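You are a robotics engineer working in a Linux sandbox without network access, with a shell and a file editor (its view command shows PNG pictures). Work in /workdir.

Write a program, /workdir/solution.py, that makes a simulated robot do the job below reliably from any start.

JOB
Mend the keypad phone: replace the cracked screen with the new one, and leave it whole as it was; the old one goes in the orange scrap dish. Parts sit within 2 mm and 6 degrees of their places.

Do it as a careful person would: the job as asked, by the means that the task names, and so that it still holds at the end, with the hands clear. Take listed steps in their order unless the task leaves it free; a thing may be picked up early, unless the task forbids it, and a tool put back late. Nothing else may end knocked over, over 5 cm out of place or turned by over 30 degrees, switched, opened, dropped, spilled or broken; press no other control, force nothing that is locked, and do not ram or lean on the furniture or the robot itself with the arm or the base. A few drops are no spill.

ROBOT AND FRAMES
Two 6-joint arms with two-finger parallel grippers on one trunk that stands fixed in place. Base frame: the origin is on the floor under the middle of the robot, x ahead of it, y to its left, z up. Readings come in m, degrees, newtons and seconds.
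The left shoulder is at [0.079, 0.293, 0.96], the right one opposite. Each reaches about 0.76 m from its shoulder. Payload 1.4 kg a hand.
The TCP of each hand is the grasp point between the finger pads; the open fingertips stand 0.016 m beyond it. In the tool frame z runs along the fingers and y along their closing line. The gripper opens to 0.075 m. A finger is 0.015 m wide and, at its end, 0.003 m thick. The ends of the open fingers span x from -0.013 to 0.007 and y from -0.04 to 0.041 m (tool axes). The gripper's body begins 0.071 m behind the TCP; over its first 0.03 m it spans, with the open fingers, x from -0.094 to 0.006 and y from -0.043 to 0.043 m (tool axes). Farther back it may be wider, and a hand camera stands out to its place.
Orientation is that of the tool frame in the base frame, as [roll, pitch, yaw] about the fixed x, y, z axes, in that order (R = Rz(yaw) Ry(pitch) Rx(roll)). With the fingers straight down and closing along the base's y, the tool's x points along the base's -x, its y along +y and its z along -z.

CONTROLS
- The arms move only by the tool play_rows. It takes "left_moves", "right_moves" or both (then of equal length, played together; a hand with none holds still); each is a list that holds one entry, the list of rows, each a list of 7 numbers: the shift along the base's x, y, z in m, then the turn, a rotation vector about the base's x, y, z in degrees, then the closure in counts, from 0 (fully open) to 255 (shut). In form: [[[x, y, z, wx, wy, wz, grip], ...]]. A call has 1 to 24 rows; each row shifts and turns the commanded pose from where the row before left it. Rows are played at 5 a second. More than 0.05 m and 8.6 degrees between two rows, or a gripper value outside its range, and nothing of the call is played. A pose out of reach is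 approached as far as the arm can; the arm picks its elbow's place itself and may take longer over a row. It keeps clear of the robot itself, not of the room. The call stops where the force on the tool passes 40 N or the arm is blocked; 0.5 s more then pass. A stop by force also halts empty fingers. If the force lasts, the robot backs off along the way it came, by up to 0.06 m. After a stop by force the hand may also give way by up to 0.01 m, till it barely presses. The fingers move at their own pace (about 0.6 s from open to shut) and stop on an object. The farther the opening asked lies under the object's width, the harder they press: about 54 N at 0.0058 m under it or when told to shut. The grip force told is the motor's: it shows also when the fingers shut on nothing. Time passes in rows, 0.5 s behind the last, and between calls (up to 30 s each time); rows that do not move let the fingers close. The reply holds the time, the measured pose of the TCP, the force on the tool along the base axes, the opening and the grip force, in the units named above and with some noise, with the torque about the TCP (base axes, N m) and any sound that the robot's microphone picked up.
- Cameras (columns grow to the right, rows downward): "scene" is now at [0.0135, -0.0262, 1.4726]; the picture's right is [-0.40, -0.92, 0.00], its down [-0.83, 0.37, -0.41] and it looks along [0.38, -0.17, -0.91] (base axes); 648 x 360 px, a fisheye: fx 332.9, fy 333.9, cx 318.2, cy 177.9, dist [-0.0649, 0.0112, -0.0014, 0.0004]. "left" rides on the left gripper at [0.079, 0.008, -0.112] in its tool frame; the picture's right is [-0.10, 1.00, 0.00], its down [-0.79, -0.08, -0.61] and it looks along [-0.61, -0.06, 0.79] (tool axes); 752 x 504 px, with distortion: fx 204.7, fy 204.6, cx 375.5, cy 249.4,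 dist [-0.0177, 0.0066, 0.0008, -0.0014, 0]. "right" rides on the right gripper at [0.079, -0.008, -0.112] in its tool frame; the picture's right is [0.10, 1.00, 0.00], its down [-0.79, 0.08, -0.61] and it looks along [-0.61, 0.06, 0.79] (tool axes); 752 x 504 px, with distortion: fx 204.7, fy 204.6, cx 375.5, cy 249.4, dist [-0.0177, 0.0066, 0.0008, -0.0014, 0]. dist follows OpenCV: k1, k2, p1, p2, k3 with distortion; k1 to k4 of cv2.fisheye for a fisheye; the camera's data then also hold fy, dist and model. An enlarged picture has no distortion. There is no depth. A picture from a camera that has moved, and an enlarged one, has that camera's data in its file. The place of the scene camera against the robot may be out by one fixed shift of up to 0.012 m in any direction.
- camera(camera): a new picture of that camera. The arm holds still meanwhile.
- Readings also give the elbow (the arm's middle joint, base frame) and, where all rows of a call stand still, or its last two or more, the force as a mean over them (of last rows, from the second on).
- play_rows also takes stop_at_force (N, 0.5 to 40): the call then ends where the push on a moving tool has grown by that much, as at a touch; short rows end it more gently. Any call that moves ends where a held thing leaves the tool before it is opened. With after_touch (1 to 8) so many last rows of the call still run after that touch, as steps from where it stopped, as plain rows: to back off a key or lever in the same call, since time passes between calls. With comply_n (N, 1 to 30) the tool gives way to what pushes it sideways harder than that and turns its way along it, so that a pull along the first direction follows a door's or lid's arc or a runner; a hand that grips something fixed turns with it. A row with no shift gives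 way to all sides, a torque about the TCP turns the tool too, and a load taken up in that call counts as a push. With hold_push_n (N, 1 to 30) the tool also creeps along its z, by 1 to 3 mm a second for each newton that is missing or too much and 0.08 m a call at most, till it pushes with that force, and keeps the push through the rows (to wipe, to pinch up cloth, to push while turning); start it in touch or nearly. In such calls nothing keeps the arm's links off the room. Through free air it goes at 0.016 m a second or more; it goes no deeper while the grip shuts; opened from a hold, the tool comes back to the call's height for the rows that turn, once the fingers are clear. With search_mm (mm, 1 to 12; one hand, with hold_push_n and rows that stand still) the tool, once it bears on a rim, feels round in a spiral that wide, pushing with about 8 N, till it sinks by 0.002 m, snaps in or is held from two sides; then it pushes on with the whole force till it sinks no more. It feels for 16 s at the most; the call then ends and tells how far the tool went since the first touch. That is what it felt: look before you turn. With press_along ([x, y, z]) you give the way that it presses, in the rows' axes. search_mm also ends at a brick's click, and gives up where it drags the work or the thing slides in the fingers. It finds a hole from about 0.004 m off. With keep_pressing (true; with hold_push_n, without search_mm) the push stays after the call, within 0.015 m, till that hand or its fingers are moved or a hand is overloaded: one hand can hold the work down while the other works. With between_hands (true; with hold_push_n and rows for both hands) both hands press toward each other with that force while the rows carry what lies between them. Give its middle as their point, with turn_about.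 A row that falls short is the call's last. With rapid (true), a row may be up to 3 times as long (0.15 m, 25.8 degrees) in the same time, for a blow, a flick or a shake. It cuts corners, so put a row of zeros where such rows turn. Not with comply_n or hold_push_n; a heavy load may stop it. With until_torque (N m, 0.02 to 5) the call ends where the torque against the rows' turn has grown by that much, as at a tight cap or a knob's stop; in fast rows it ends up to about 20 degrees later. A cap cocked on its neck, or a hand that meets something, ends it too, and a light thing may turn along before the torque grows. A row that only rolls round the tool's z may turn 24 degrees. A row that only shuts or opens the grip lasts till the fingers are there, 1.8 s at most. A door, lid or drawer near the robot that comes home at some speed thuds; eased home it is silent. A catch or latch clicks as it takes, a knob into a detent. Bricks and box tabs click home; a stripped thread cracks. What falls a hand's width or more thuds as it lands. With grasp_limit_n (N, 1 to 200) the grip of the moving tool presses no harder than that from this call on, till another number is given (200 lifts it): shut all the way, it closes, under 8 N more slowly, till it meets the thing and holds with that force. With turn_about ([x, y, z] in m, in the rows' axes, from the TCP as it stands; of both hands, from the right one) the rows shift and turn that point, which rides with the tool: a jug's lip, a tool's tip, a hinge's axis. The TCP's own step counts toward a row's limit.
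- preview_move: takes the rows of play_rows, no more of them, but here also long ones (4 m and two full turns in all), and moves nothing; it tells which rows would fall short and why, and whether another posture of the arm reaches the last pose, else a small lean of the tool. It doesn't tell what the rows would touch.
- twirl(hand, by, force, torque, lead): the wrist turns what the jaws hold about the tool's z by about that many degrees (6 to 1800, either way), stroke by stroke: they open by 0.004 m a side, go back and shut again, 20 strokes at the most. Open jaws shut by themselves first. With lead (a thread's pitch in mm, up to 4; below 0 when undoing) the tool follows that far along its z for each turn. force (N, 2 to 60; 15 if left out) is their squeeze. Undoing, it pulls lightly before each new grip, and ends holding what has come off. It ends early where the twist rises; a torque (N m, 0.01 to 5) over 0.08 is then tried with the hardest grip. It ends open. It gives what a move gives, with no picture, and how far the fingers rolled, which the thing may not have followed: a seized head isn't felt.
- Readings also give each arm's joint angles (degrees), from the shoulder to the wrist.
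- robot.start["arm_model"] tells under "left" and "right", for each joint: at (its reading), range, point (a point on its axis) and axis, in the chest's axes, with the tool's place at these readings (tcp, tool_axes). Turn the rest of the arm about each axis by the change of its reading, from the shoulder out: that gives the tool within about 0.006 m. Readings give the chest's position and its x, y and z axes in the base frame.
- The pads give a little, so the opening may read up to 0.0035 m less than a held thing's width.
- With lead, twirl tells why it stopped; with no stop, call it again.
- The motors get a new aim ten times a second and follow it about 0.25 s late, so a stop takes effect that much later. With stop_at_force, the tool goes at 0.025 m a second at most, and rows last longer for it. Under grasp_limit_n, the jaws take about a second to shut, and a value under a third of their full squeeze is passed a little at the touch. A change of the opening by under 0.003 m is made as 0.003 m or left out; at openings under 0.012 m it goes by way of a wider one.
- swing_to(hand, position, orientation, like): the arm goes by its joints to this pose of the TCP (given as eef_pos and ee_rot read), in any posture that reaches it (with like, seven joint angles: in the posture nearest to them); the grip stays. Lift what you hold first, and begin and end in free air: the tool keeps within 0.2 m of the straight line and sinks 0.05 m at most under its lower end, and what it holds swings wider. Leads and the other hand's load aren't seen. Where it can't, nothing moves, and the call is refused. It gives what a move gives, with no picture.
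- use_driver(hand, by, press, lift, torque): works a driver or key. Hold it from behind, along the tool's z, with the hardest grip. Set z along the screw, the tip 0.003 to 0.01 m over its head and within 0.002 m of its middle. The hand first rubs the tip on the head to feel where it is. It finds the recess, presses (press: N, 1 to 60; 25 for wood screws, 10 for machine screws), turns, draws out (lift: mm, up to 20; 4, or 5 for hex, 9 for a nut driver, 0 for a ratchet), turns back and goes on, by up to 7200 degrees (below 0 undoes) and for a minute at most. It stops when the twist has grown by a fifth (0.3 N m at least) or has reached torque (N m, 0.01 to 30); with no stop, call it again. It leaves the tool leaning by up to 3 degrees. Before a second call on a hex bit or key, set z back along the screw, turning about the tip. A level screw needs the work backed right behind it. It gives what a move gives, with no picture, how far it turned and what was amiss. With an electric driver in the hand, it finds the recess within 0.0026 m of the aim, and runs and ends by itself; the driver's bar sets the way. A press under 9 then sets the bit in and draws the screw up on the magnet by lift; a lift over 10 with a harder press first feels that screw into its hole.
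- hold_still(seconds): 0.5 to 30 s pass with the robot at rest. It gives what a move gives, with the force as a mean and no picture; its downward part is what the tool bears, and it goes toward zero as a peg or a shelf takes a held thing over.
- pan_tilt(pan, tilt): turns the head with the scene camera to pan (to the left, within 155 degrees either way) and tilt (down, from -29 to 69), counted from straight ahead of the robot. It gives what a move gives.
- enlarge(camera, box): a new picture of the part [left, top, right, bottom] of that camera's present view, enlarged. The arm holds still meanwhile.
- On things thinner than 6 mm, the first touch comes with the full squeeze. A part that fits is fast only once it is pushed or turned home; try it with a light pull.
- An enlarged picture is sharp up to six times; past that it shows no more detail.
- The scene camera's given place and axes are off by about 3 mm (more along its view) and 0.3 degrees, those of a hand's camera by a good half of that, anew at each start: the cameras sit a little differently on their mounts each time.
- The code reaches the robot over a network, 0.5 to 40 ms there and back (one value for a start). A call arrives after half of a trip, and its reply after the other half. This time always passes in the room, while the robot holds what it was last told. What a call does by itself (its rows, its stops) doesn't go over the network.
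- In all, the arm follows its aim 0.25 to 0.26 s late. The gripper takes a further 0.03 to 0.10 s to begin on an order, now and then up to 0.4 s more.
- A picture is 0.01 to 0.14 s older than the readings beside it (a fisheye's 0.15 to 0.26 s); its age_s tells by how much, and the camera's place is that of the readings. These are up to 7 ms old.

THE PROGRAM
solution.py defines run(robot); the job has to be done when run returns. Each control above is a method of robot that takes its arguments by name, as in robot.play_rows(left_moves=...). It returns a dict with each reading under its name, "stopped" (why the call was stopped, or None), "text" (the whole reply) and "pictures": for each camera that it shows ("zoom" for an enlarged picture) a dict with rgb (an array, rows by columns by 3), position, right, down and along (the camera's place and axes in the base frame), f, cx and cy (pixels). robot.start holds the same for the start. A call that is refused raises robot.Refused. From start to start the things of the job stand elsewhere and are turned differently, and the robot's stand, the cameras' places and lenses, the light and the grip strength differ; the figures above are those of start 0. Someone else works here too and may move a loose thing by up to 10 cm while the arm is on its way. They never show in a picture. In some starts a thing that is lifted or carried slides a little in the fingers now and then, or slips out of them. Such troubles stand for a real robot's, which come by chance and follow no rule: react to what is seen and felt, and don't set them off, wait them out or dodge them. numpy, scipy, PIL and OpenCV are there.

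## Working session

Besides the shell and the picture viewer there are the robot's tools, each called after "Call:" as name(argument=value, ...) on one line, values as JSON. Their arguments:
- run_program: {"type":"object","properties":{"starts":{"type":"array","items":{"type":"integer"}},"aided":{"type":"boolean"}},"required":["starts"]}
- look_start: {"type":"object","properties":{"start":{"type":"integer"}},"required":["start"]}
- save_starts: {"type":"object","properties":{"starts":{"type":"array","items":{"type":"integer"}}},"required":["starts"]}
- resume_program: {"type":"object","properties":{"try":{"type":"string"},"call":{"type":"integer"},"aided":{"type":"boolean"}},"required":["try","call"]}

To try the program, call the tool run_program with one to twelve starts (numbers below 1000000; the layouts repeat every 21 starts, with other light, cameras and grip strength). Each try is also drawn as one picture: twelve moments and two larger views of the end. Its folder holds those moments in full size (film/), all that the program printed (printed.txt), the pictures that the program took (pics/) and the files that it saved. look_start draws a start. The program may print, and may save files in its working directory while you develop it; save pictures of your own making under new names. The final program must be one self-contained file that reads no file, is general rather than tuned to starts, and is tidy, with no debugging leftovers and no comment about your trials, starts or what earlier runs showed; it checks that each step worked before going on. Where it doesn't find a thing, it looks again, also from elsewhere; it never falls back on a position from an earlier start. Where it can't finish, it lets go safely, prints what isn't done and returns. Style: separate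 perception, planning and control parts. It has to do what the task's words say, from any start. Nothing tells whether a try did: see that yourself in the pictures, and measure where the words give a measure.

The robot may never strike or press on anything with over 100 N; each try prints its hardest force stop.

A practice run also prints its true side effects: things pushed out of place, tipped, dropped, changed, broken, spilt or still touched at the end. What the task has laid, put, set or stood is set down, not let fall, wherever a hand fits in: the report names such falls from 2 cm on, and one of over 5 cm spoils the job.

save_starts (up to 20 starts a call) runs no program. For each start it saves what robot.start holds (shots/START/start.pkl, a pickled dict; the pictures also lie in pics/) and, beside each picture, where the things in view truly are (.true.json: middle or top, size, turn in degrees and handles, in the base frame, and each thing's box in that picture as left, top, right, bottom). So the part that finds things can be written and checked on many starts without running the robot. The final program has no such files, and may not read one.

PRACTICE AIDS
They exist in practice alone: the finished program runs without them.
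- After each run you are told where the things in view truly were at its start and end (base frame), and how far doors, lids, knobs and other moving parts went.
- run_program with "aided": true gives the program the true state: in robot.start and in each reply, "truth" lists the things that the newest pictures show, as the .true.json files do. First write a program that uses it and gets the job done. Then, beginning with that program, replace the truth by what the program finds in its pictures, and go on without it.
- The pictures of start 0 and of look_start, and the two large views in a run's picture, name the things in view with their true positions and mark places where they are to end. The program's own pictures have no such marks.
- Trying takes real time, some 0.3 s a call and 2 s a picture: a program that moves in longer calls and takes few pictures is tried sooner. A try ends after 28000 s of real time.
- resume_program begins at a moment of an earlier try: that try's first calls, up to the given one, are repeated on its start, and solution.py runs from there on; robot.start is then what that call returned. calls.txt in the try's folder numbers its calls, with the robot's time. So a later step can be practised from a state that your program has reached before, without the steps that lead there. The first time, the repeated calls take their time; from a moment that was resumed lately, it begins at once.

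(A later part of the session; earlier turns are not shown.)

View /tmp/m.png

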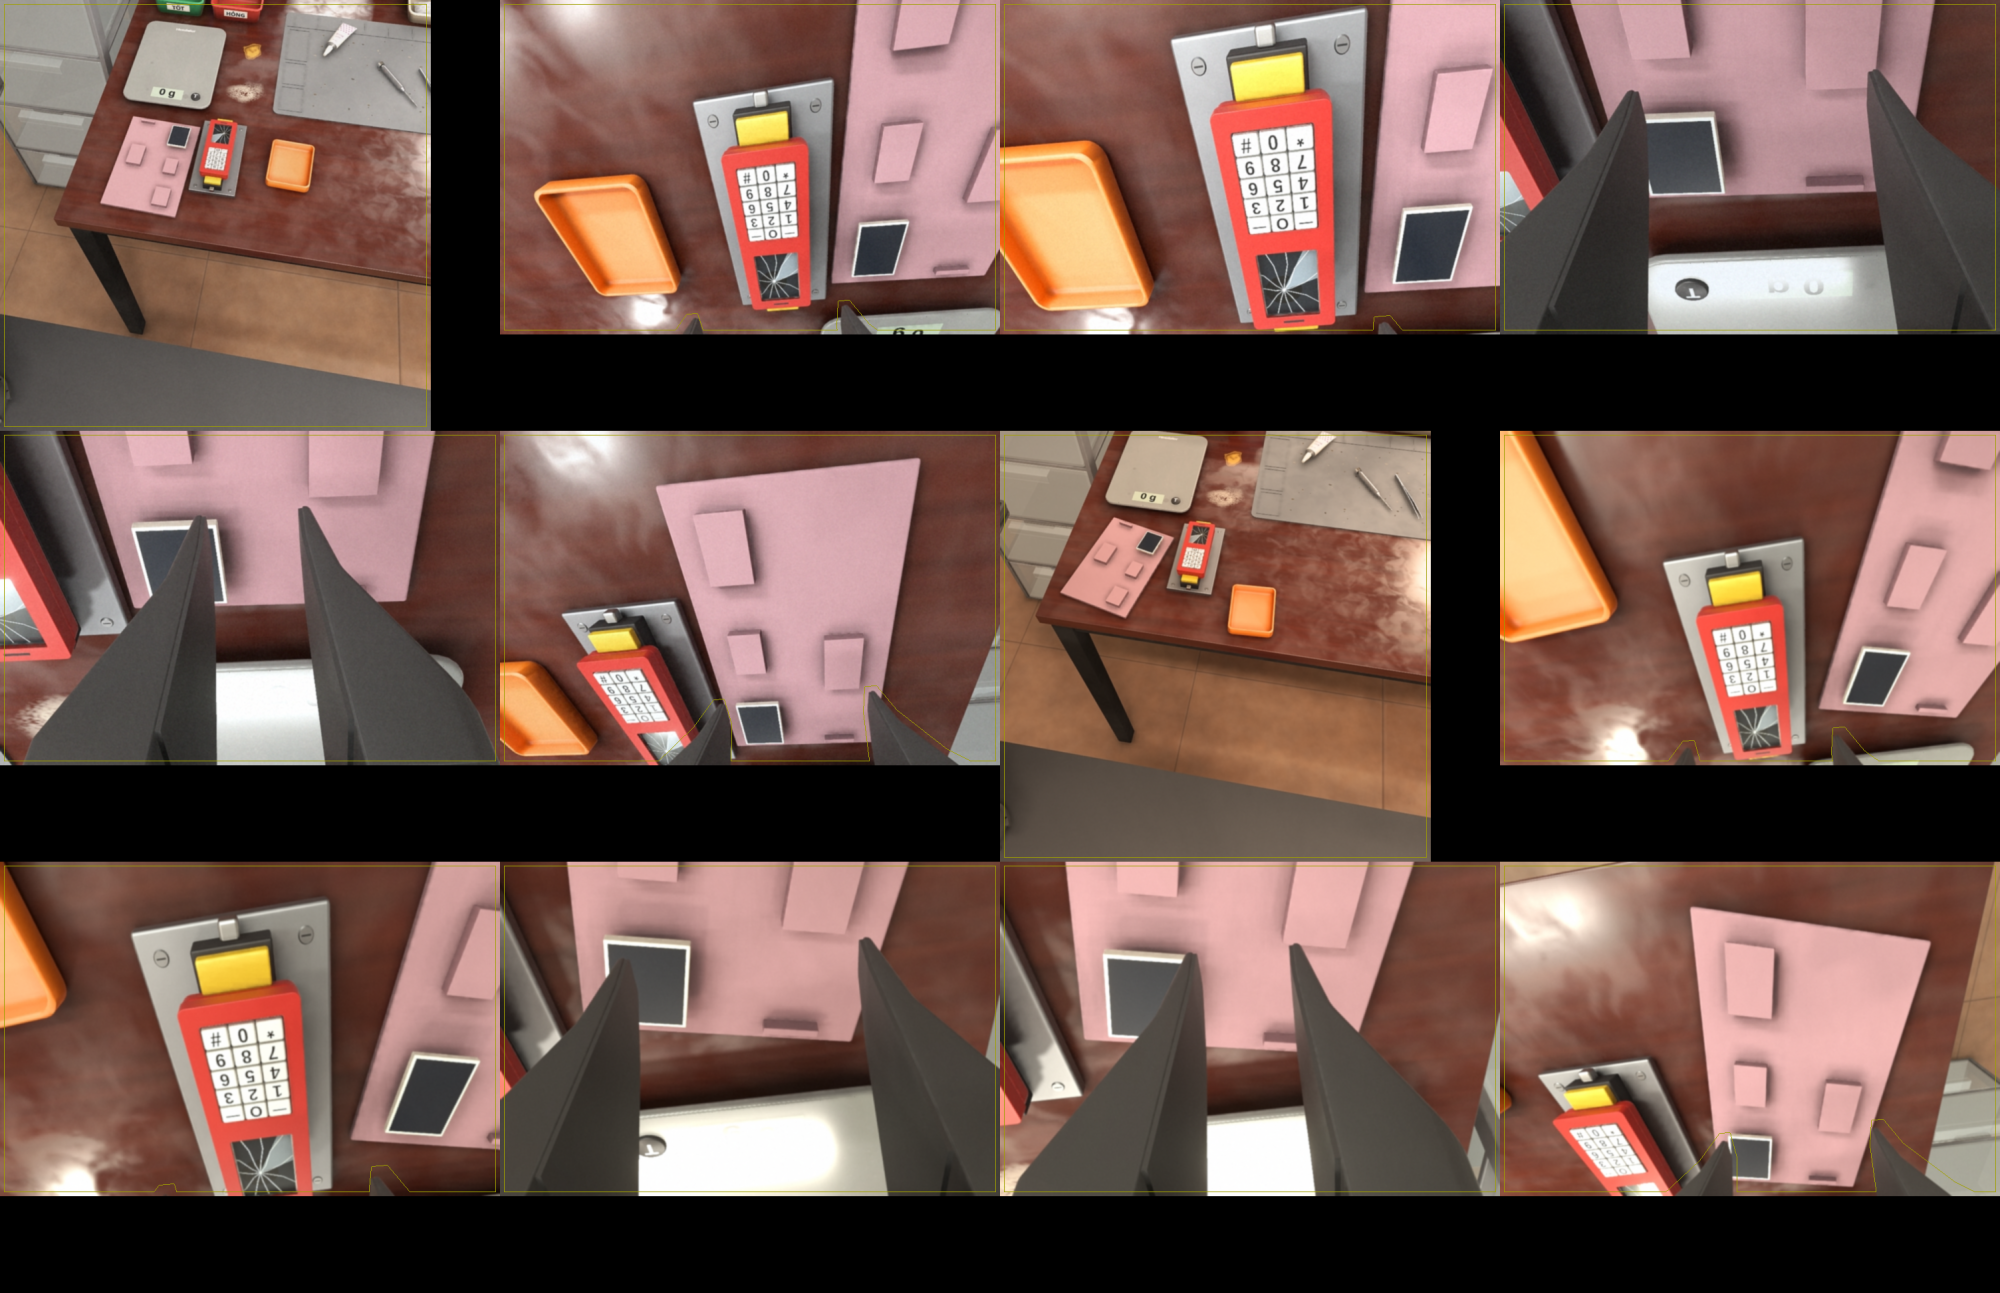

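```bash
cd /workdir; ls; ls src dev; wc -l src/*.py dev/*.py; cat src/a_geometry.py src/b_shapes.py
```

```text
dev
pics
runs
shots
solution.py
src
start0
dev:
ba.py
base.py
build.sh
draw.py
dv.py
e1.py
exp.py
kin.py
mk.sh
mont.py
ortho.py
t1.py
t10.py
t11.py
t12.py
t13.py
t14.py
t15.py
t2.py
t3.py
t4.py
t5.py
t6.py
t7.py
t8.py
t9.py
vis.py

src:
a_geometry.py
b_shapes.py
c_perception.py
d_bench.py
e_control.py
   87 src/a_geometry.py
   93 src/b_shapes.py
  214 src/c_perception.py
   67 src/d_bench.py
  198 src/e_control.py
   50 dev/ba.py
   50 dev/base.py
   16 dev/draw.py
   15 dev/dv.py
   25 dev/e1.py
   97 dev/exp.py
   29 dev/kin.py
   11 dev/mont.py
   20 dev/ortho.py
   18 dev/t1.py
   39 dev/t10.py
   37 dev/t11.py
   16 dev/t12.py
   61 dev/t13.py
    7 dev/t14.py
   20 dev/t15.py
   32 dev/t2.py
   14 dev/t3.py
   15 dev/t4.py
   19 dev/t5.py
   12 dev/t6.py
   23 dev/t7.py
   18 dev/t8.py
   19 dev/t9.py
  120 dev/vis.py
 1442 total
"""Replace the cracked screen of a keypad phone that is clamped in a vise.

The cover and the screen frame (with the keypad in it) come off, the cracked screen goes into the
orange dish, the new one into the pocket, and frame and cover are pressed back on. Every step is
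steered and checked by fitting edge models of the parts to the camera's pictures.

Lengths are in mm, angles in degrees and forces in N. A pose is a 4 x 4 matrix.
"""
import itertools
from dataclasses import dataclass, replace

import cv2
import numpy as np
from scipy.spatial.transform import Rotation

# ======================================================================================
# Geometry
# ======================================================================================


def pose(rotation=np.eye(3), position=(0, 0, 0)):
    result = np.eye(4)
    result[:3, :3], result[:3, 3] = rotation, position
    return result


def rotation_by(vector):
    return cv2.Rodrigues(np.radians(np.asarray(vector, float)))[0]


def twist(motion):
    """The pose made of a shift and a rotation vector."""
    return pose(rotation_by(motion[3:]), motion[:3])


def flat(x=0.0, y=0.0, z=0.0, yaw=0.0):
    return twist((x, y, z, 0, 0, yaw))


def inverse(T):
    return pose(T[:3, :3].T, -T[:3, :3].T @ T[:3, 3])


def apply(T, points):
    return np.asarray(points) @ T[:3, :3].T + T[:3, 3]


def difference(goal, now):
    """The shift and the rotation vector, in the common frame, that lead from one pose to another."""
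    turn = Rotation.from_matrix(goal[:3, :3] @ now[:3, :3].T).as_rotvec(degrees=True)
    return np.r_[goal[:3, 3] - now[:3, 3], turn]


def moved(T, motion):
    """The pose after a shift and a turn about its own origin, both in the common frame."""
    return pose(rotation_by(motion[3:]) @ T[:3, :3], T[:3, 3] + motion[:3])


def raised(T, height):
    return flat(z=height) @ T


def offset_from(reference, T):
    """Shift and rotation vector of a pose, seen from the reference."""
    return difference(inverse(reference) @ T, np.eye(4))


def yaw_of(T):
    return np.degrees(np.arctan2(T[1, 0], T[0, 0]))


def slant_of(T):
    return np.degrees(np.arccos(np.clip(T[2, 2], -1, 1)))


def levelled(T):
    return flat(*T[:3, 3], yaw_of(T))


def unit(vectors):
    return vectors / np.maximum(np.linalg.norm(vectors, axis=-1, keepdims=True), 1e-9)


def within(motion, tolerance):
    return bool(np.all(np.abs(motion) <= tolerance))


# ======================================================================================
# Shapes of the things: the origin is the middle of the underside, x points to the screen's end
# ======================================================================================

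# The way the Lab colour changes from the outside of an edge to its inside.
ANY = np.zeros(3)
LIGHT, RED, YELLOW, GREEN, GOLD, ORANGE = unit(np.array(
    [(1, 0, 0), (0, 1, 0.3), (0.3, 0, 1), (0.5, -1, 0.4), (0.5, 0.7, 0.7), (0.4, 0.4, 1)]))


class Shape:
    """Straight edges (start, end, inward, colour hint) and the boxes that hide what is behind them."""

    def __init__(self, edges, solids=()):
        self.edges = np.array(edges, float)
        self.start, self.end, self.inward, self.hint = np.split(self.edges, 4, axis=1)
        self.solids = np.array(solids, float).reshape(-1, 3, 2)
        self.radius = np.abs(np.r_[self.start, self.end][:, :2]).max()
        self.corners = np.array([point for box in self.solids for point in itertools.product(*box)])

    def joined(self, other, shift):
        """This shape with another one set on it."""
        edges = other.edges + np.r_[shift, shift, np.zeros(6)]
        return Shape(np.r_[self.edges, edges], np.r_[self.solids, other.solids + np.c_[shift]])


def outline(near, far, half_width, z, hint, trim=1.0, sides="nflr", y=0.0):
    """The edges of a level rectangle: near, far, left and right."""
    left, right = y + half_width, y - half_width
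    edges = {"n": [near, right + trim, z, near, left - trim, z, 1, 0, 0],
             "f": [far, right + trim, z, far, left - trim, z, -1, 0, 0],
             "l": [near + trim, left, z, far - trim, left, z, 0, -1, 0],
             "r": [near + trim, right, z, far - trim, right, z, 0, 1, 0]}
    return [np.r_[edges[side], hint] for side in sides]


def discs(xs, ys, z, radius, hint):
    edges = []
    for x, y, angle in itertools.product(xs, ys, np.radians(range(0, 360, 45))):
        out = np.array([np.cos(angle), np.sin(angle), 0])
        middle, along = (x, y, z) + radius * out, np.cross((0, 0, 0.3), out)
        edges.append(np.r_[middle - along, middle + along, -out, hint])
    return edges


def block(half_length, half_width, bottom, top):
    return -half_length, half_length, -half_width, half_width, bottom, top


def finger_shape(opening):
    """The outlines of both fingers in the hand's frame."""
    lines = [((1, 0.08, 0), (7, 0.08, 0), (0, 0, 1)),
             ((13.82, 0.08, 2.7), (30.32, 0.08, 24.7), (-1, 0, 0)),
             ((-0.59, 3.47, 3.7), (-0.59, 6.29, 19.7), (0, -1, 0)),
             ((-0.94, 7.46, 27.7), (-0.94, 14.51, 44.7), (0, -1, 0)),
             ((-0.51, 0.3, 0.7), (-0.51, 1.5, 0.7), (1, 0, 1))]
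    gap = np.array([0, opening / 2, 0])
    return Shape([np.r_[(start + gap) * side, (end + gap) * side, inward * side, -LIGHT]
                  for start, end, inward in lines for side in np.array([(1, 1, 1), (1, -1, 1)])])


def hand_hulls(opening):
    """Convex pieces that cover the fingers and the gripper's body, in the hand's frame."""
    sections = [(-1, 13, 4.5), (22, 30, 8), (50, 53, 18.5), (85, 65, 45)]
    fingers = [[(x, side * (opening / 2 + y), z) for z, front, thick in pair
                for x in (-2, front) for y in (-1, thick)]
               for side in (1, -1) for pair in zip(sections, sections[1:])]
    return fingers + [list(itertools.product((-3, 100), (-46, 46), (84, 100)))]


VISE = Shape(outline(-75.7, 75.7, 39.3, 7.8, ANY, 2) + discs((-66, 66), (-30, 30), 7.95, 2.87, ANY)
             + outline(56, 68.1, 13.85, 27.65, YELLOW, 1, "flr")
             + outline(-68.1, -56, 13.85, 27.65, YELLOW, 1, "nlr")
             + outline(-55.8, 55.8, 23.8, 22.9, RED, 4),
             [block(75.7, 39.3, 0, 7.8), block(71, 16, 0, 22), block(68, 13.8, 22, 27.6),
              block(55.6, 23.4, 22.4, 30.3)])
BOARD = Shape(outline(-51.5, 2.56, 19.1, 31.1, -RED, 1, "nlr") + outline(-51.5, 2.56, 19.1, 31.4, GREEN, 1, "f")
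              + discs(-44.05 + 9 * np.arange(5), (-10.95, 0, 10.95), 31.1, 2.56, GOLD)
              + outline(2.6, 51.7, 19.6, 30.7, -RED, 1, "flr") + outline(4.6, 49.4, 17.45, 31.1, GREEN, 1, "flr"))
SCREEN = Shape(outline(-22, 22, 16.9, 3.95, LIGHT) + outline(-20.5, 20.5, 15.4, 4.2, -LIGHT),
               [block(22, 17, 0, 4)])
FRAME = Shape(outline(-53.9, 53.9, 21.8, 6.2, ANY) + outline(-53.9, 53.9, 21.8, 0, ANY)
              + outline(7, 46.9, 14.9, 6.2, -LIGHT) + outline(-51.7, -2.4, 19.75, 6.2, -LIGHT),
              [block(53.9, 21.8, 0, 6.2)])
KEYPAD = Shape(outline(-21, 21.1, 16, 6.85, LIGHT, 2), [block(21, 16, 2, 6.85)])
COVER = Shape(outline(-56, 56, 23.8, 8.3, ANY, 4) + outline(6.4, 47.4, 15.45, 8.3, -RED)
              + outline(-48.65, -4.9, 16.7, 8.3, -RED) + outline(50.6, 52.1, 5.9, 8.3, -RED, 0.3, "nf"),
              [block(56, 23.8, 0, 8.3)])
MAT = Shape(outline(-95, 95, 65, 3, LIGHT, 3), [block(95, 65, 0, 3)])
DISH = Shape(outline(-45, 45, 37.5, 20, ORANGE, 5) + outline(-45, 45, 37.5, 0.5, ORANGE, 5),
             [block(45, 37.5, 0, 20)])
```

```bash
cd /workdir; cat src/c_perception.py src/d_bench.py
```

```text
# ======================================================================================
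# Perception: fitting shapes to pictures
# ======================================================================================

FIXED = (1e-3,) * 6
LOOSE = (3, 3, 2, 2, 2, 3)


@dataclass(eq=False)
class Thing:
    """A shape at a pose: in the base frame or, while it is held, in the hand's frame."""
    name: str
    shape: Shape
    pose: np.ndarray
    slack: tuple = LOOSE    # how far the pose may be off, along and about its own axes
    held: bool = False
    match: float = 0.0      # the share of its visible edges that the last picture confirmed


class View:
    """An undistorted picture in Lab colours, with the parts that the fingers hide marked."""

    def __init__(self, picture):
        lab = cv2.cvtColor(picture["rgb"].astype(np.float32) / 255, cv2.COLOR_RGB2Lab)
        self.lab = cv2.GaussianBlur(lab, (0, 0), 0.8)
        self.f = picture["f"]
        self.centre = np.array([picture["cx"], picture["cy"]])
        self.clear = np.zeros(lab.shape[:2], np.uint8)
        self.clear[6:-6, 6:-6] = 1

    def pixels(self, points):
        return self.f * points[..., :2] / np.maximum(points[..., 2:], 1) + self.centre

    def hide(self, points):
        hull = cv2.convexHull(np.round(self.pixels(points)).astype(np.int32))
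        cv2.fillConvexPoly(self.clear, hull, 0)

    def shows(self, points):
        size = np.array(self.clear.shape[::-1])
        column, row = np.clip(self.pixels(points), 0, size - 1).astype(int).T
        return (self.clear[row, column] > 0) & (points[:, 2] > 20)

    def from_above(self, image, T, half, cell):
        """The image as it falls on the xy plane of T (camera frame), `half` cells to each side."""
        lens = np.array([[self.f, 0, self.centre[0]], [0, self.f, self.centre[1]], [0, 0, 1]])
        corner = apply(T, (-half * cell, -half * cell, 0))
        mapping = lens @ np.column_stack([T[:3, 0] * cell, T[:3, 1] * cell, corner])
        return cv2.warpPerspective(image, mapping, (2 * half + 1,) * 2,
                                   flags=cv2.INTER_LINEAR | cv2.WARP_INVERSE_MAP)


def camera_pose(picture):
    axes = np.column_stack([picture["right"], picture["down"], picture["along"]])
    return pose(Rotation.from_matrix(axes).as_matrix(), 1000 * np.array(picture["position"]))


def hidden_by(shape, T, points, margin):
    """Which of the points (camera frame) lie behind the solids of a shape at T."""
    local = apply(inverse(T), points)[:, None]
    rays = unit(inverse(T)[:3, 3] - local)
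    rays[np.abs(rays) < 1e-9] = 1e-9
    low = (shape.solids[:, :, 0] - margin - local) / rays
    high = (shape.solids[:, :, 1] + margin - local) / rays
    enter, leave = np.minimum(low, high).max(axis=2), np.maximum(low, high).min(axis=2)
    return (leave > np.maximum(enter, 1.2 if margin > 0 else 0)).any(axis=1)


def edge_points(shape, T, counts):
    """Evenly spread points of the edges that the shape does not hide itself, and their edges."""
    edge = np.repeat(np.arange(len(counts)), counts)
    share = np.concatenate([(np.arange(n) + 0.5) / n for n in counts])
    points = shape.start[edge] + share[:, None] * (shape.end - shape.start)[edge]
    keep = ~hidden_by(shape, T, apply(T, points), -0.35)
    return points[keep], edge[keep]


def rise(change, hint):
    """How strongly a change of colour runs the way of the hint; without a hint any way counts."""
    along = np.maximum((change * hint).sum(axis=-1), 0)
    return np.where(hint.any(axis=-1), along, np.linalg.norm(change, axis=-1))


class Trace:
    """The steps of colour that a picture has across the visible edges of one shape."""

    def __init__(self, view, shape, T, others, reach):
        self.view, self.reach = view, reach
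        spans = view.pixels(apply(T, shape.end)) - view.pixels(apply(T, shape.start))
        counts = np.clip(np.linalg.norm(spans, axis=1) / 9, 1, 60).astype(int)
        points, edge = edge_points(shape, T, counts)
        keep = view.shows(apply(T, points))
        for other, where in others:
            keep &= ~hidden_by(other, where, apply(T, points), 0.4)
        self.points, edge = points[keep], edge[keep]
        self.crosswise = np.abs(shape.inward[edge, 0]) > 0.5
        if not keep.any():
            return
        self.base = view.pixels(apply(T, self.points))
        along = unit(spans[edge])
        across = along[:, ::-1] * (-1, 1)
        inside = view.pixels(apply(T, self.points + 0.1 * shape.inward[edge])) - self.base
        self.across = across * np.sign((inside * across).sum(axis=1, keepdims=True))

        steps = np.arange(-reach - 2, reach + 2.01, 0.5)
        line = self.base[:, None] + steps[None, :, None] * self.across[:, None]
        profile = np.mean([cv2.remap(view.lab, (line + k * along[:, None]).astype(np.float32), None,
                                     cv2.INTER_LINEAR, borderMode=cv2.BORDER_REPLICATE)
                           for k in (-3, -1.5, 0, 1.5, 3)], axis=0)
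        strength = rise(profile[:, 2:] - profile[:, :-2], shape.hint[edge][:, None])
        before, here, after = strength[:, :-2], strength[:, 1:-1], strength[:, 2:]
        peak = (here >= before) & (here > after) & (here > 1.0)
        vertex = steps[2:-2] + 0.25 * (before - after) / np.minimum(before - 2 * here + after, -1e-6)
        self.places, self.strength = np.where(peak, vertex, 0), np.where(peak, here, 0)

    def compare(self, T):
        """With the shape at T: each point's miss in pixels, its weight, and its pixels per mm."""
        points = apply(T, self.points)
        place = ((self.view.pixels(points) - self.base) * self.across).sum(axis=1)
        misses = self.places - place[:, None]
        merit = self.strength * np.exp(-0.5 * (misses / (self.reach / 1.5)) ** 2)
        best = np.arange(len(points)), merit.argmax(axis=1)
        weight = np.minimum(self.strength[best] / 4, 1) / (1 + (misses[best] / (self.reach / 5)) ** 2)
        depthwise = -(self.across * points[:, :2]).sum(axis=1) / points[:, 2]
        slope = np.column_stack([self.across, depthwise]) * self.view.f / points[:, 2:]
        return misses[best], weight, slope

    def match(self, T):
        """The share of the points that lie on an edge; lengthwise and crosswise edges count alike."""
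        if not len(self.points):
            return 0.0
        miss, weight, _ = self.compare(T)
        hit = (np.abs(miss) < 1.3) & (weight > 0)
        shares = [(hit[group].sum() + 0.5) / (group.sum() + 2) for group in (self.crosswise, ~self.crosswise)]
        return float(np.sqrt(np.prod(shares)))


def leverage(points, slope):
    return np.hstack([slope, np.radians(np.cross(points, slope))])


def adjust(view, carrier, mount, slack, things, reaches=(14, 9, 6, 4, 3)):
    """Fit the pose of the camera's carrier and those of the things to one picture, all together.

    Returns the carrier's pose and fitted copies of the things.
    """
    priors = [carrier] + [thing.pose for thing in things]
    stiffness = 1 / np.concatenate([slack] + [thing.slack for thing in things]) ** 2
    poses = list(priors)

    def in_camera():
        return [inverse(mount if thing.held else poses[0] @ mount) @ T
                for thing, T in zip(things, poses[1:])]

    for reach in reaches:
        placed = [(thing.shape, T) for thing, T in zip(things, in_camera())]
        traces = [Trace(view, shape, T, placed[:i] + placed[i + 1:], reach)
                  for i, (shape, T) in enumerate(placed)]
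        for _ in range(4):
            normal = np.diag(stiffness)
            pull = -stiffness * np.concatenate([offset_from(*pair) for pair in zip(priors, poses)])
            for i, (thing, trace, T) in enumerate(zip(things, traces, in_camera())):
                if not len(trace.points):
                    continue
                miss, weight, slope = trace.compare(T)
                rows = np.zeros((len(miss), len(stiffness)))
                rows[:, 6 * i + 6:6 * i + 12] = leverage(trace.points, slope @ T[:3, :3])
                if not thing.held:
                    rows[:, :6] = -leverage(apply(mount @ T, trace.points), slope @ mount[:3, :3].T)
                weighted = rows.T * weight / (0.5 * reach) ** 2
                normal += weighted @ rows
                pull += weighted @ miss
            steps = np.linalg.solve(normal, pull).reshape(-1, 6)
            poses = [T @ twist(step) for T, step in zip(poses, steps)]
    return poses[0], [replace(thing, pose=T, match=trace.match(seen))
                      for thing, T, seen, trace in zip(things, poses[1:], in_camera(), traces)]


def candidates(view, camera, shape, guess, span, cell, turns=(0,), lifts=(0,), count=1):
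    """The likeliest poses of a shape that is slid, turned and lifted about a guess."""
    reach, border = int(span / cell), int(shape.radius / cell) + 2
    size = 2 * reach + 1
    per_cell = view.f * cell / np.linalg.norm(guess[:3, 3] - camera[:3, 3])
    image = cv2.GaussianBlur(view.lab, (0, 0), 0.6 * per_cell)
    counts = np.ceil(np.linalg.norm(shape.end - shape.start, axis=1) / 9).astype(int)
    found = []
    for lift, turn in itertools.product(lifts, turns):
        trial = guess @ flat(z=lift, yaw=turn)
        T = inverse(camera) @ trial
        points, edges = edge_points(shape, T, counts)
        total = np.zeros((size, size), np.float32)
        for height in np.unique(points[:, 2]):
            plane = (T @ flat(z=height), reach + border, cell)
            top = view.from_above(image, *plane)
            unseen = cv2.erode(view.from_above(view.clear, *plane), None) == 0
            slopes = [cv2.Sobel(top, -1, *order, scale=1 / 8) for order in ((1, 0), (0, 1))]
            for edge in np.unique(edges[points[:, 2] == height]):
                change = cv2.addWeighted(slopes[0], shape.inward[edge, 0], slopes[1], shape.inward[edge, 1], 0)
                hint = shape.hint[edge].astype(np.float32)
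                score = np.maximum(change @ hint, 0) if hint.any() else np.linalg.norm(change, axis=2)
                score /= score + 2
                score[unseen] = 0.3
                for x, y in np.round(points[edges == edge, :2] / cell).astype(int) + border:
                    total += score[y:y + size, x:x + size]
        for _ in range(count):
            _, best, _, (x, y) = cv2.minMaxLoc(total)
            found.append((best / max(len(points), 1), trial @ flat((x - reach) * cell, (y - reach) * cell)))
            cv2.circle(total, (x, y), int(10 / cell), 0, -1)
    distinct = []
    for _, T in sorted(found, key=lambda item: -item[0]):
        if len(distinct) < count and not any(within(offset_from(other, T), (8, 8, 60, 90, 90, 15)) for other in distinct):
            distinct.append(T)
    return distinct


# ======================================================================================
# Perception: what lies where on the bench
# ======================================================================================

SEEN = 0.6          # the share of a thing's edges that a picture has to confirm
REST_HEIGHTS = (0, 4, 14)   # table, mat or dish floor, the mat's blocks


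def box_around(points, lens, smallest):
    """The part of a camera's picture that covers points given in its frame."""
    slope = np.hypot(points[:, 0], points[:, 1]) / np.maximum(points[:, 2], 1)
    spread = np.arctan(slope) if lens["model"] == "fisheye" else slope
    pixels = lens["f"] * unit(points[:, :2]) * np.c_[spread] + (lens["cx"], lens["cy"])
    size = np.array(lens["rgb"].shape[1::-1])
    low, high = np.clip([pixels.min(axis=0), pixels.max(axis=0)], 0, size - 1)
    half = np.minimum(np.maximum((high - low) / 2, smallest / 2), size / 2 - 1)
    middle = np.clip((low + high) / 2, half, size - 1 - half)
    return [int(value) for value in np.r_[middle - half, middle + half]]


def square(T, span):
    return apply(T, list(itertools.product((-span, span), (-span, span), (0,))))


class Shot:
    """One picture, with the pose of what carried the camera and the camera's mount on it."""

    def __init__(self, view, carrier, mount=np.eye(4)):
        self.view, self.carrier, self.mount = view, carrier, mount

    @property
    def camera(self):
        return self.carrier @ self.mount

    def fit(self, things, slack=FIXED):
        return adjust(self.view, self.carrier, self.mount, slack, things)

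    def find(self, thing, span, cell, turns, lifts, count=3, accept=lambda thing: True):
        """The best fitting copy of a thing near its pose; its match is 0 if there is none."""
        camera = self.mount if thing.held else self.camera
        trials = candidates(self.view, camera, thing.shape, thing.pose, span, cell, turns, lifts, count)
        fits = [self.fit([replace(thing, pose=T)])[1][0] for T in trials]
        return max(filter(accept, fits), key=lambda fit: fit.match, default=replace(thing, match=0.0))


class Cameras:
    def __init__(self, robot):
        self.robot, self.lenses = robot, dict(robot.start["pictures"])

    def turn_head(self, pan, tilt):
        self.robot.pan_tilt(pan=pan, tilt=tilt)
        self.lenses["scene"] = self.robot.camera(camera="scene")["pictures"]["scene"]

    def from_head(self, points):
        lens = self.lenses["scene"]
        box = box_around(apply(inverse(camera_pose(lens)), points), lens, 100)
        picture = self.robot.enlarge(camera="scene", box=box)["pictures"]["zoom"]
        return Shot(View(picture), camera_pose(picture))

    def from_hand(self, arm, points, hide_hand=True):
        box = box_around(apply(inverse(arm.hand @ arm.mount), points), self.lenses[arm.side], 120)
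        view = View(self.robot.enlarge(camera=arm.side, box=box)["pictures"]["zoom"])
        for hull in hand_hulls(arm.opening) if hide_hand else ():
            view.hide(apply(inverse(arm.mount), hull))
        return Shot(view, arm.hand, arm.mount)
```

```bash
cd /workdir; cat src/e_control.py; cat dev/build.sh dev/dv.py dev/draw.py dev/t15.py dev/e1.py dev/mont.py
```

```text
# ======================================================================================
# Control: one soft arm
# ======================================================================================

# The hand's frame: x ahead, z up along the fingers, the origin midway between the fingertips' heels.
HAND_IN_TOOL = pose(np.diag([-1.0, 1, -1]), (5.5, 0, 15.5))
WIDEST = 75.0


def tool_pose(reply, side):
    rotation = Rotation.from_euler("xyz", reply[f"{side}_ee_rot"], degrees=True).as_matrix()
    return pose(rotation, 1000 * np.array(reply[f"{side}_eef_pos"]))


class Chain:
    """The kinematics of an arm."""

    def __init__(self, start, side):
        model = start["arm_model"][side]
        chest = pose(np.array(start["chest axes"]).T, 1000 * np.array(start["chest position"]))
        self.used = np.linalg.norm(model["axis"], axis=1) > 0.5
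        self.zero = np.array(model["at"])[self.used]
        self.low, self.high = np.array(model["range"])[self.used].T
        self.points = apply(chest, 1000 * np.array(model["point"])[self.used])
        self.axes = unit(np.array(model["axis"])[self.used] @ chest[:3, :3].T)
        tool = chest @ pose(np.array(model["tool_axes"]).T, 1000 * np.array(model["tcp"]))
        self.home = pose(Rotation.from_matrix(tool[:3, :3]).as_matrix(), tool[:3, 3]) @ HAND_IN_TOOL

    def forward(self, angles, tip=np.eye(4)):
        """The pose of a frame that rides with the hand, and its motion per degree of each joint."""
        T, points, axes = np.eye(4), [], []
        for axis, point, angle in zip(self.axes, self.points, angles - self.zero):
            points.append(apply(T, point))
            axes.append(T[:3, :3] @ axis)
            rotation = rotation_by(axis * angle)
            T = T @ pose(rotation, point - rotation @ point)
        T = T @ self.home @ tip
        return T, np.hstack([np.radians(np.cross(axes, T[:3, 3] - points)), axes]).T

    def solve(self, goal, angles):
        """The joint angles that bring the hand nearest to a pose, and by how much they miss it."""
        weights = np.array([1, 1, 1, 3, 3, 3])
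        for _ in range(50):
            T, jacobian = self.forward(angles)
            miss, jacobian = difference(goal, T) * weights, jacobian * weights[:, None]
            if np.linalg.norm(miss) < 0.005:
                break
            step = np.linalg.solve(jacobian.T @ jacobian + 0.02 * np.eye(6), jacobian.T @ miss)
            angles = np.clip(angles + np.clip(step, -15, 15), self.low, self.high)
        return angles, np.linalg.norm(miss)


class Friction:
    """Learns by how much each joint's aim must lead it: a steady part and one with the motion."""

    def __init__(self):
        self.lead = np.column_stack([np.zeros(6), (0.27, 0.33, 0.15, 0.15, 0.25, 0.12)])
        self.doubt = np.tile(np.diag([0.3, 0.08]) ** 2, (6, 1, 1))

    def ahead(self, way):
        return self.lead[:, 0] + self.lead[:, 1] * way

    def learn(self, way, lead, travel):
        scatter = np.array([0.1, 0.15, 0.25, 0.2, 0.12, 0.1]) * (1 + min(travel, 10) / 10)
        self.doubt[:, 0, 0] += (0.2 * scatter) ** 2 + 0.003 * travel
        for joint in np.flatnonzero(way):
            row = np.array([1, way[joint]])
            spread = self.doubt[joint] @ row
            gain = spread / (row @ spread + scatter[joint] ** 2)
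            self.lead[joint] += gain * (lead[joint] - row @ self.lead[joint])
            self.doubt[joint] -= np.outer(gain, spread)


class Interrupted(Exception):
    """The robot ended a move early."""


class Arm:
    """Moves a hand by its joints, making up for their offsets, play, friction and softness."""

    PLAY = np.array([0.13, 0, 0, 0, 0.05, 0.03])
    SCATTER = np.array([0.05, 0.07, 0.13, 0.12, 0.07, 0.06])
    STIFFNESS = np.radians([80e3, 80e3, 80e3, 30e3, 20e3, 20e3]) * np.radians(1)

    def __init__(self, robot, side):
        self.robot, self.side = robot, side
        self.chain, self.friction = Chain(robot.start, side), Friction()
        hand = tool_pose(robot.start, side) @ HAND_IN_TOOL
        self.mount = inverse(hand) @ camera_pose(robot.start["pictures"][side])
        self.offset, self.play = np.zeros(6), np.zeros(6)
        self.motors = self.chain.zero
        self.read(robot.start)
        self.aim, self.grip = self.motors, 255 * max(0.0, 1 - self.opening / WIDEST)
        self.sounds = []

    @property
    def angles(self):
        return self.motors - self.play + self.offset

    @property
    def hand(self):
        return self.chain.forward(self.angles)[0]

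    def read(self, reply):
        angles = np.array(reply[f"{self.side}_joint angles"])[self.chain.used]
        motors, _ = self.chain.solve(tool_pose(reply, self.side) @ HAND_IN_TOOL, angles)
        self.play = np.clip(self.play + motors - self.motors, -self.PLAY, self.PLAY)
        self.motors, self.opening = motors, 1000 * reply[f"{self.side}_opening"]

    def correct(self, hand):
        """Take the pose at which a picture shows the hand as the true one."""
        self.offset = self.offset + self.chain.solve(hand, self.angles)[0] - self.angles

    def error(self, goal, tip):
        return offset_from(goal, self.hand @ tip)

    def play_aims(self, aims, **options):
        """Command the joint angles one after the other, one row each."""
        tools = [self.chain.forward(aim, inverse(HAND_IN_TOOL))[0] for aim in [self.aim, *aims]]
        rows = [[*map(float, difference(after, before) / (1000, 1000, 1000, 1, 1, 1)), float(self.grip)]
                for before, after in zip(tools, tools[1:])]
        for first in range(0, len(rows), 24):
            reply = self.robot.play_rows(**{f"{self.side}_moves": [rows[first:first + 24]]}, **options)
            self.read(reply)
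            self.sounds += [reply["heard"]] if "heard" in reply else []
            if reply["stopped"] or "out of reach" in reply["text"]:
                self.aim = self.motors
                raise Interrupted(reply["stopped"] or "out of reach")
        self.aim = aims[-1]

    def glide(self, path, lead, way, speed):
        """Follow a path of joint angles, given by its share from 0 to 1, and come to a soft stop."""
        def aim(share):
            return path(share) - self.offset + lead - 0.2 * way * (1 - share)

        motion = difference(self.chain.forward(aim(1))[0], self.chain.forward(aim(0))[0])
        seconds = max(np.linalg.norm(motion[:3]) / speed, np.linalg.norm(motion[3:]) / 30)
        times = np.linspace(0, 1, max(7, int(9 * seconds) + 2))[1:]
        self.play_aims([aim(1 - (1 - t) ** 3 * (1 + 3 * t)) for t in times])

    def move(self, goal, speed=100, force=None):
        """Take the hand to a pose in a straight line; with a force, bear on what is there."""
        start, origin = self.angles, self.hand
        motion = difference(goal, origin)
        knots = [start]
        for share in np.linspace(0, 1, int(np.linalg.norm(motion) / 20) + 2)[1:]:
            knots.append(self.chain.solve(moved(origin, motion * share), knots[-1])[0])
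        knots = np.array(knots)
        way = np.sign(np.round(knots[-1] - knots[-2], 1))
        shares = np.linspace(0, 1, len(knots))
        self.glide(lambda share: np.array([np.interp(share, shares, joint) for joint in knots.T]),
                   self.friction.ahead(way), way, speed)
        self.friction.learn(way, self.aim - self.motors + self.play, np.abs(knots[-1] - start).max())

    def nudge(self, goal, tip, tolerance):
        """A small correction, made by only those joints that gain more than their scatter costs."""
        T, jacobian = self.chain.forward(self.angles, tip)
        weights = np.kron(np.eye(2), goal[:3, :3].T) / np.c_[tolerance]
        miss, jacobian = weights @ difference(goal, T), weights @ jacobian
        options = []
        for chosen in map(np.array, itertools.product((0, 1), repeat=6)):
            used = jacobian * chosen
            change = np.linalg.solve(used.T @ used + 0.02 * np.eye(6), used.T @ miss)
            cost = np.sum((miss - used @ change) ** 2) + 0.5 * np.sum((used * self.SCATTER) ** 2)
            options.append((cost if chosen.any() else np.inf, change))
        change = min(options, key=lambda option: option[0])[1]
        start, way = self.angles, np.sign(change)
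        self.glide(lambda share: start + share * change, self.friction.ahead(way), way, 30)
        self.friction.learn(way, self.aim - self.motors + self.play, np.abs(change).max())

    def settle(self, goal, tip, tolerance, tries=4):
        """Nudge, by the motors' readings, until a frame of the hand is at its goal."""
        for _ in range(tries):
            self.nudge(goal, tip, tolerance)
            if within(self.error(goal, tip), tolerance):
                break

    def bearing(self, goal, tip, force):
        """The aim with which a frame of the hand, held up at its goal, pushes down with a force."""
        angles = self.chain.solve(goal @ inverse(tip), self.angles)[0]
        downward = -self.chain.forward(angles, tip)[1][2]
        way = np.tanh(downward)
        return angles - self.offset + self.friction.ahead(way) + force * downward / self.STIFFNESS

    def shift_aim(self, aim, speed=25):
        motion = difference(self.chain.forward(aim)[0], self.chain.forward(self.aim)[0])
        rows = 2 + int(5 * np.linalg.norm(motion) / speed)
        self.play_aims(np.linspace(self.aim, aim, rows + 1)[1:])

    def relax(self):
        """Put the aim where the joints rest without any pull."""
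        self.shift_aim(self.motors - self.play + self.friction.ahead(0), 60)

    def jaws(self, opening, force=200):
        self.grip = 255 * float(np.clip(1 - opening / WIDEST, 0, 1))
        self.play_aims([self.aim], grasp_limit_n=force)


#!/bin/bash
# usage: build.sh [extra files...]
cd /workdir; cat src/*.py "$@" > solution.py
import pickle,glob,time,sys
for f in sorted(glob.glob('/workdir/src/*.py')): exec(compile(open(f).read(),f,'exec'))
exec(open('/workdir/dev/draw.py').read())
def load(run):
    D=pickle.load(open(f'/workdir/runs/{run}/shots.pkl','rb')); out=[]
    for s in D['shots']:
        v=View.__new__(View); v.lab=s['lab'].astype(np.float32); v.f=s['f']; v.centre=s['centre']; v.clear=s['clear']
        out.append(Shot(v,s['carrier'],s['mount'])); out[-1].opening=s['opening']
    return D['truth'],out
def montage(ims,cols,out='/tmp/m.png',W=2000):
    h=max(i.shape[0] for i in ims); w=max(i.shape[1] for i in ims); rows=-(-len(ims)//cols)
    M=np.zeros((h*rows,w*cols,3),np.uint8)
    for k,i in enumerate(ims): M[k//cols*h:k//cols*h+i.shape[0],k%cols*w:k%cols*w+i.shape[1]]=i
    if M.shape[1]>W: M=cv2.resize(M,None,fx=W/M.shape[1],fy=W/M.shape[1],interpolation=cv2.INTER_AREA)
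    cv2.imwrite(out,M[:,:,::-1])

np.set_printoptions(precision=2, suppress=True, linewidth=200)
def draw(shot, things=(), carrier=None, text=''):
    v = shot.view
    im = (np.clip(cv2.cvtColor(v.lab, cv2.COLOR_Lab2RGB), 0, 1) * 255).astype(np.uint8)
    cs, _ = cv2.findContours(v.clear, cv2.RETR_LIST, cv2.CHAIN_APPROX_SIMPLE); cv2.drawContours(im, cs, -1, (160, 160, 0), 1)
    carrier = shot.carrier if carrier is None else carrier
    placed = [(t.shape, inverse(shot.mount if t.held else carrier @ shot.mount) @ t.pose) for t in things]
    for i, (shape, T) in enumerate(placed):
        tr = Trace(v, shape, T, placed[:i] + placed[i + 1:], 3)
        if not len(tr.points): continue
        miss, w, _ = tr.compare(T)
        for (x, y), m, ww in zip(tr.base, miss, w):
            cv2.circle(im, (int(x * 16), int(y * 16)), 20, (0, 255, 255) if abs(m) < 1.3 and ww > 0 else (255, 0, 255), -1, cv2.LINE_AA, 4)
    cv2.putText(im, text + ' ' + ' '.join('%s %.2f' % (t.name[:6], t.match) for t in things), (5, 18), 0, .55, (0, 255, 0), 1, cv2.LINE_AA)
    return im
exec(open('/workdir/dev/dv.py').read())
PHONE=VISE.joined(COVER,(0,0,30.3))
ims=[]
for s in (0,1,3,4,6,7,8):
    t,S=load(f'018_start{s}'); t0=time.process_time()
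    ph=S[0].find(Thing('phone',PHONE,flat(480,50,750),(9,9,30,.3,.3,9)),280,2,range(-12,13,4),range(-100,101,25),3)
    print(s,'wide',ph.match,offset_from(flat(*np.array(t['front cover']['centre'][:2])*1000,750),ph.pose),time.process_time()-t0); t0=time.process_time()
    ph=S[1].find(ph,10,1,(0,),(-10,0,10),1)
    print('  fine',ph.match,offset_from(flat(*np.array(t['front cover']['centre'][:2])*1000,750),ph.pose),time.process_time()-t0)
    W=levelled(ph.pose); out=[ph]
    for name,shape,turns,lifts in (('screen rest',MAT,range(-30,31,3),(0,)),('scrap dish',DISH,range(-90,90,6),(0,)),('new screen',SCREEN,range(-90,90,9),(14,))):
        t0=time.process_time()
        th=S[0].find(Thing(name,shape,W,(9,9,1,.5,.5,9)),270,2 if shape is not SCREEN else 1.5,turns,lifts,3); out.append(th)
        tr=np.array(t[name]['centre'][:2])*1000-np.array(t['front cover']['centre'][:2])*1000 if name in t else 0
        print('  ',name,round(th.match,2),offset_from(W,th.pose),tr,t[name]['yaw']+90 if name in t else 0,round(time.process_time()-t0,1))
    if s in(0,7): ims+=[draw(S[0],out),draw(S[1],out),draw(S[2],[S[2].fit([out[1]])[1][0]])]
    h=S[-6]; t0=time.process_time()
    p2=h.find(replace(ph,pose=W,slack=(9,9,9,6,6,6)),40,1.5,(-8,-4,0,4,8),(-16,-8,0,8,16),3)
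    print('   hand',p2.match,offset_from(W,p2.pose),time.process_time()-t0)
montage(ims,3)

import pickle, time
np.set_printoptions(precision=2, suppress=True, linewidth=200)
def run(robot):
    L, R = Arm(robot, 'left'), Arm(robot, 'right'); cams = Cameras(robot)
    L.move(flat(250, 360, 1015), 200); R.move(flat(250, -300, 1015), 200)
    cams.turn_head(10, 58)
    shots = [cams.from_head(square(flat(480, 50, 750), 300))]
    t = {x['name']: x for x in robot.camera(camera='scene')['truth']}
    P = np.array(t['front cover']['centre']) * 1000
    for n, s in (('front cover', 90), ('screen rest', 120), ('scrap dish', 70)):
        if n in t: shots.append(cams.from_head(square(flat(*np.array(t[n]['centre']) * 1000), s)))
    W = flat(P[0], P[1], 750)
    lean = np.interp(np.hypot(P[0] - 79, P[1] - 293), (430, 600), (4, 22))
    L.move(W @ twist((0, 0, 100, 0, -lean, 0)), 200)
    shots.append(cams.from_hand(L, square(W, 110)))
    shots.append(cams.from_hand(L, apply(W, VISE.corners)))
    M = flat(*np.array(t['screen rest']['centre']) * 1000)
    L.move(M @ twist((-10, 0, 70, 0, -4, 0)), 200)
    for w in (60, 42, 24):
        L.jaws(w); shots.append(cams.from_hand(L, apply(L.hand, [(x, y, z) for x in (-3, 25) for y in (-45, 45) for z in (-5, 45)]), False)); shots[-1].opening = L.opening
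    L.jaws(75)
    shots.append(cams.from_hand(L, np.r_[square(M, 100), square(W, 70)]))
    print(L.friction.lead.T, time.process_time())
    pickle.dump(dict(truth=t, shots=[dict(lab=s.view.lab.astype(np.float16), f=s.view.f, centre=s.view.centre, clear=s.view.clear, carrier=s.carrier, mount=s.mount, opening=getattr(s, 'opening', 0)) for s in shots]), open('shots.pkl', 'wb'))
import sys
from PIL import Image, ImageDraw
out=sys.argv[1]; cols=int(sys.argv[2]); fs=sys.argv[3:]
ims=[Image.open(f).convert('RGB') for f in fs]
w=max(i.width for i in ims); h=max(i.height for i in ims)
rows=(len(ims)+cols-1)//cols
W=Image.new('RGB',(w*cols,h*rows))
for i,im in enumerate(ims):
    W.paste(im,((i%cols)*w,(i//cols)*h)); ImageDraw.Draw(W).text(((i%cols)*w+4,(i//cols)*h+4),'/'.join(fs[i].split('/')[-3:]),fill=(0,255,0))
if W.width>2000: W=W.resize((2000,int(W.height*2000/W.width)),Image.LANCZOS)
W.save(out)
```

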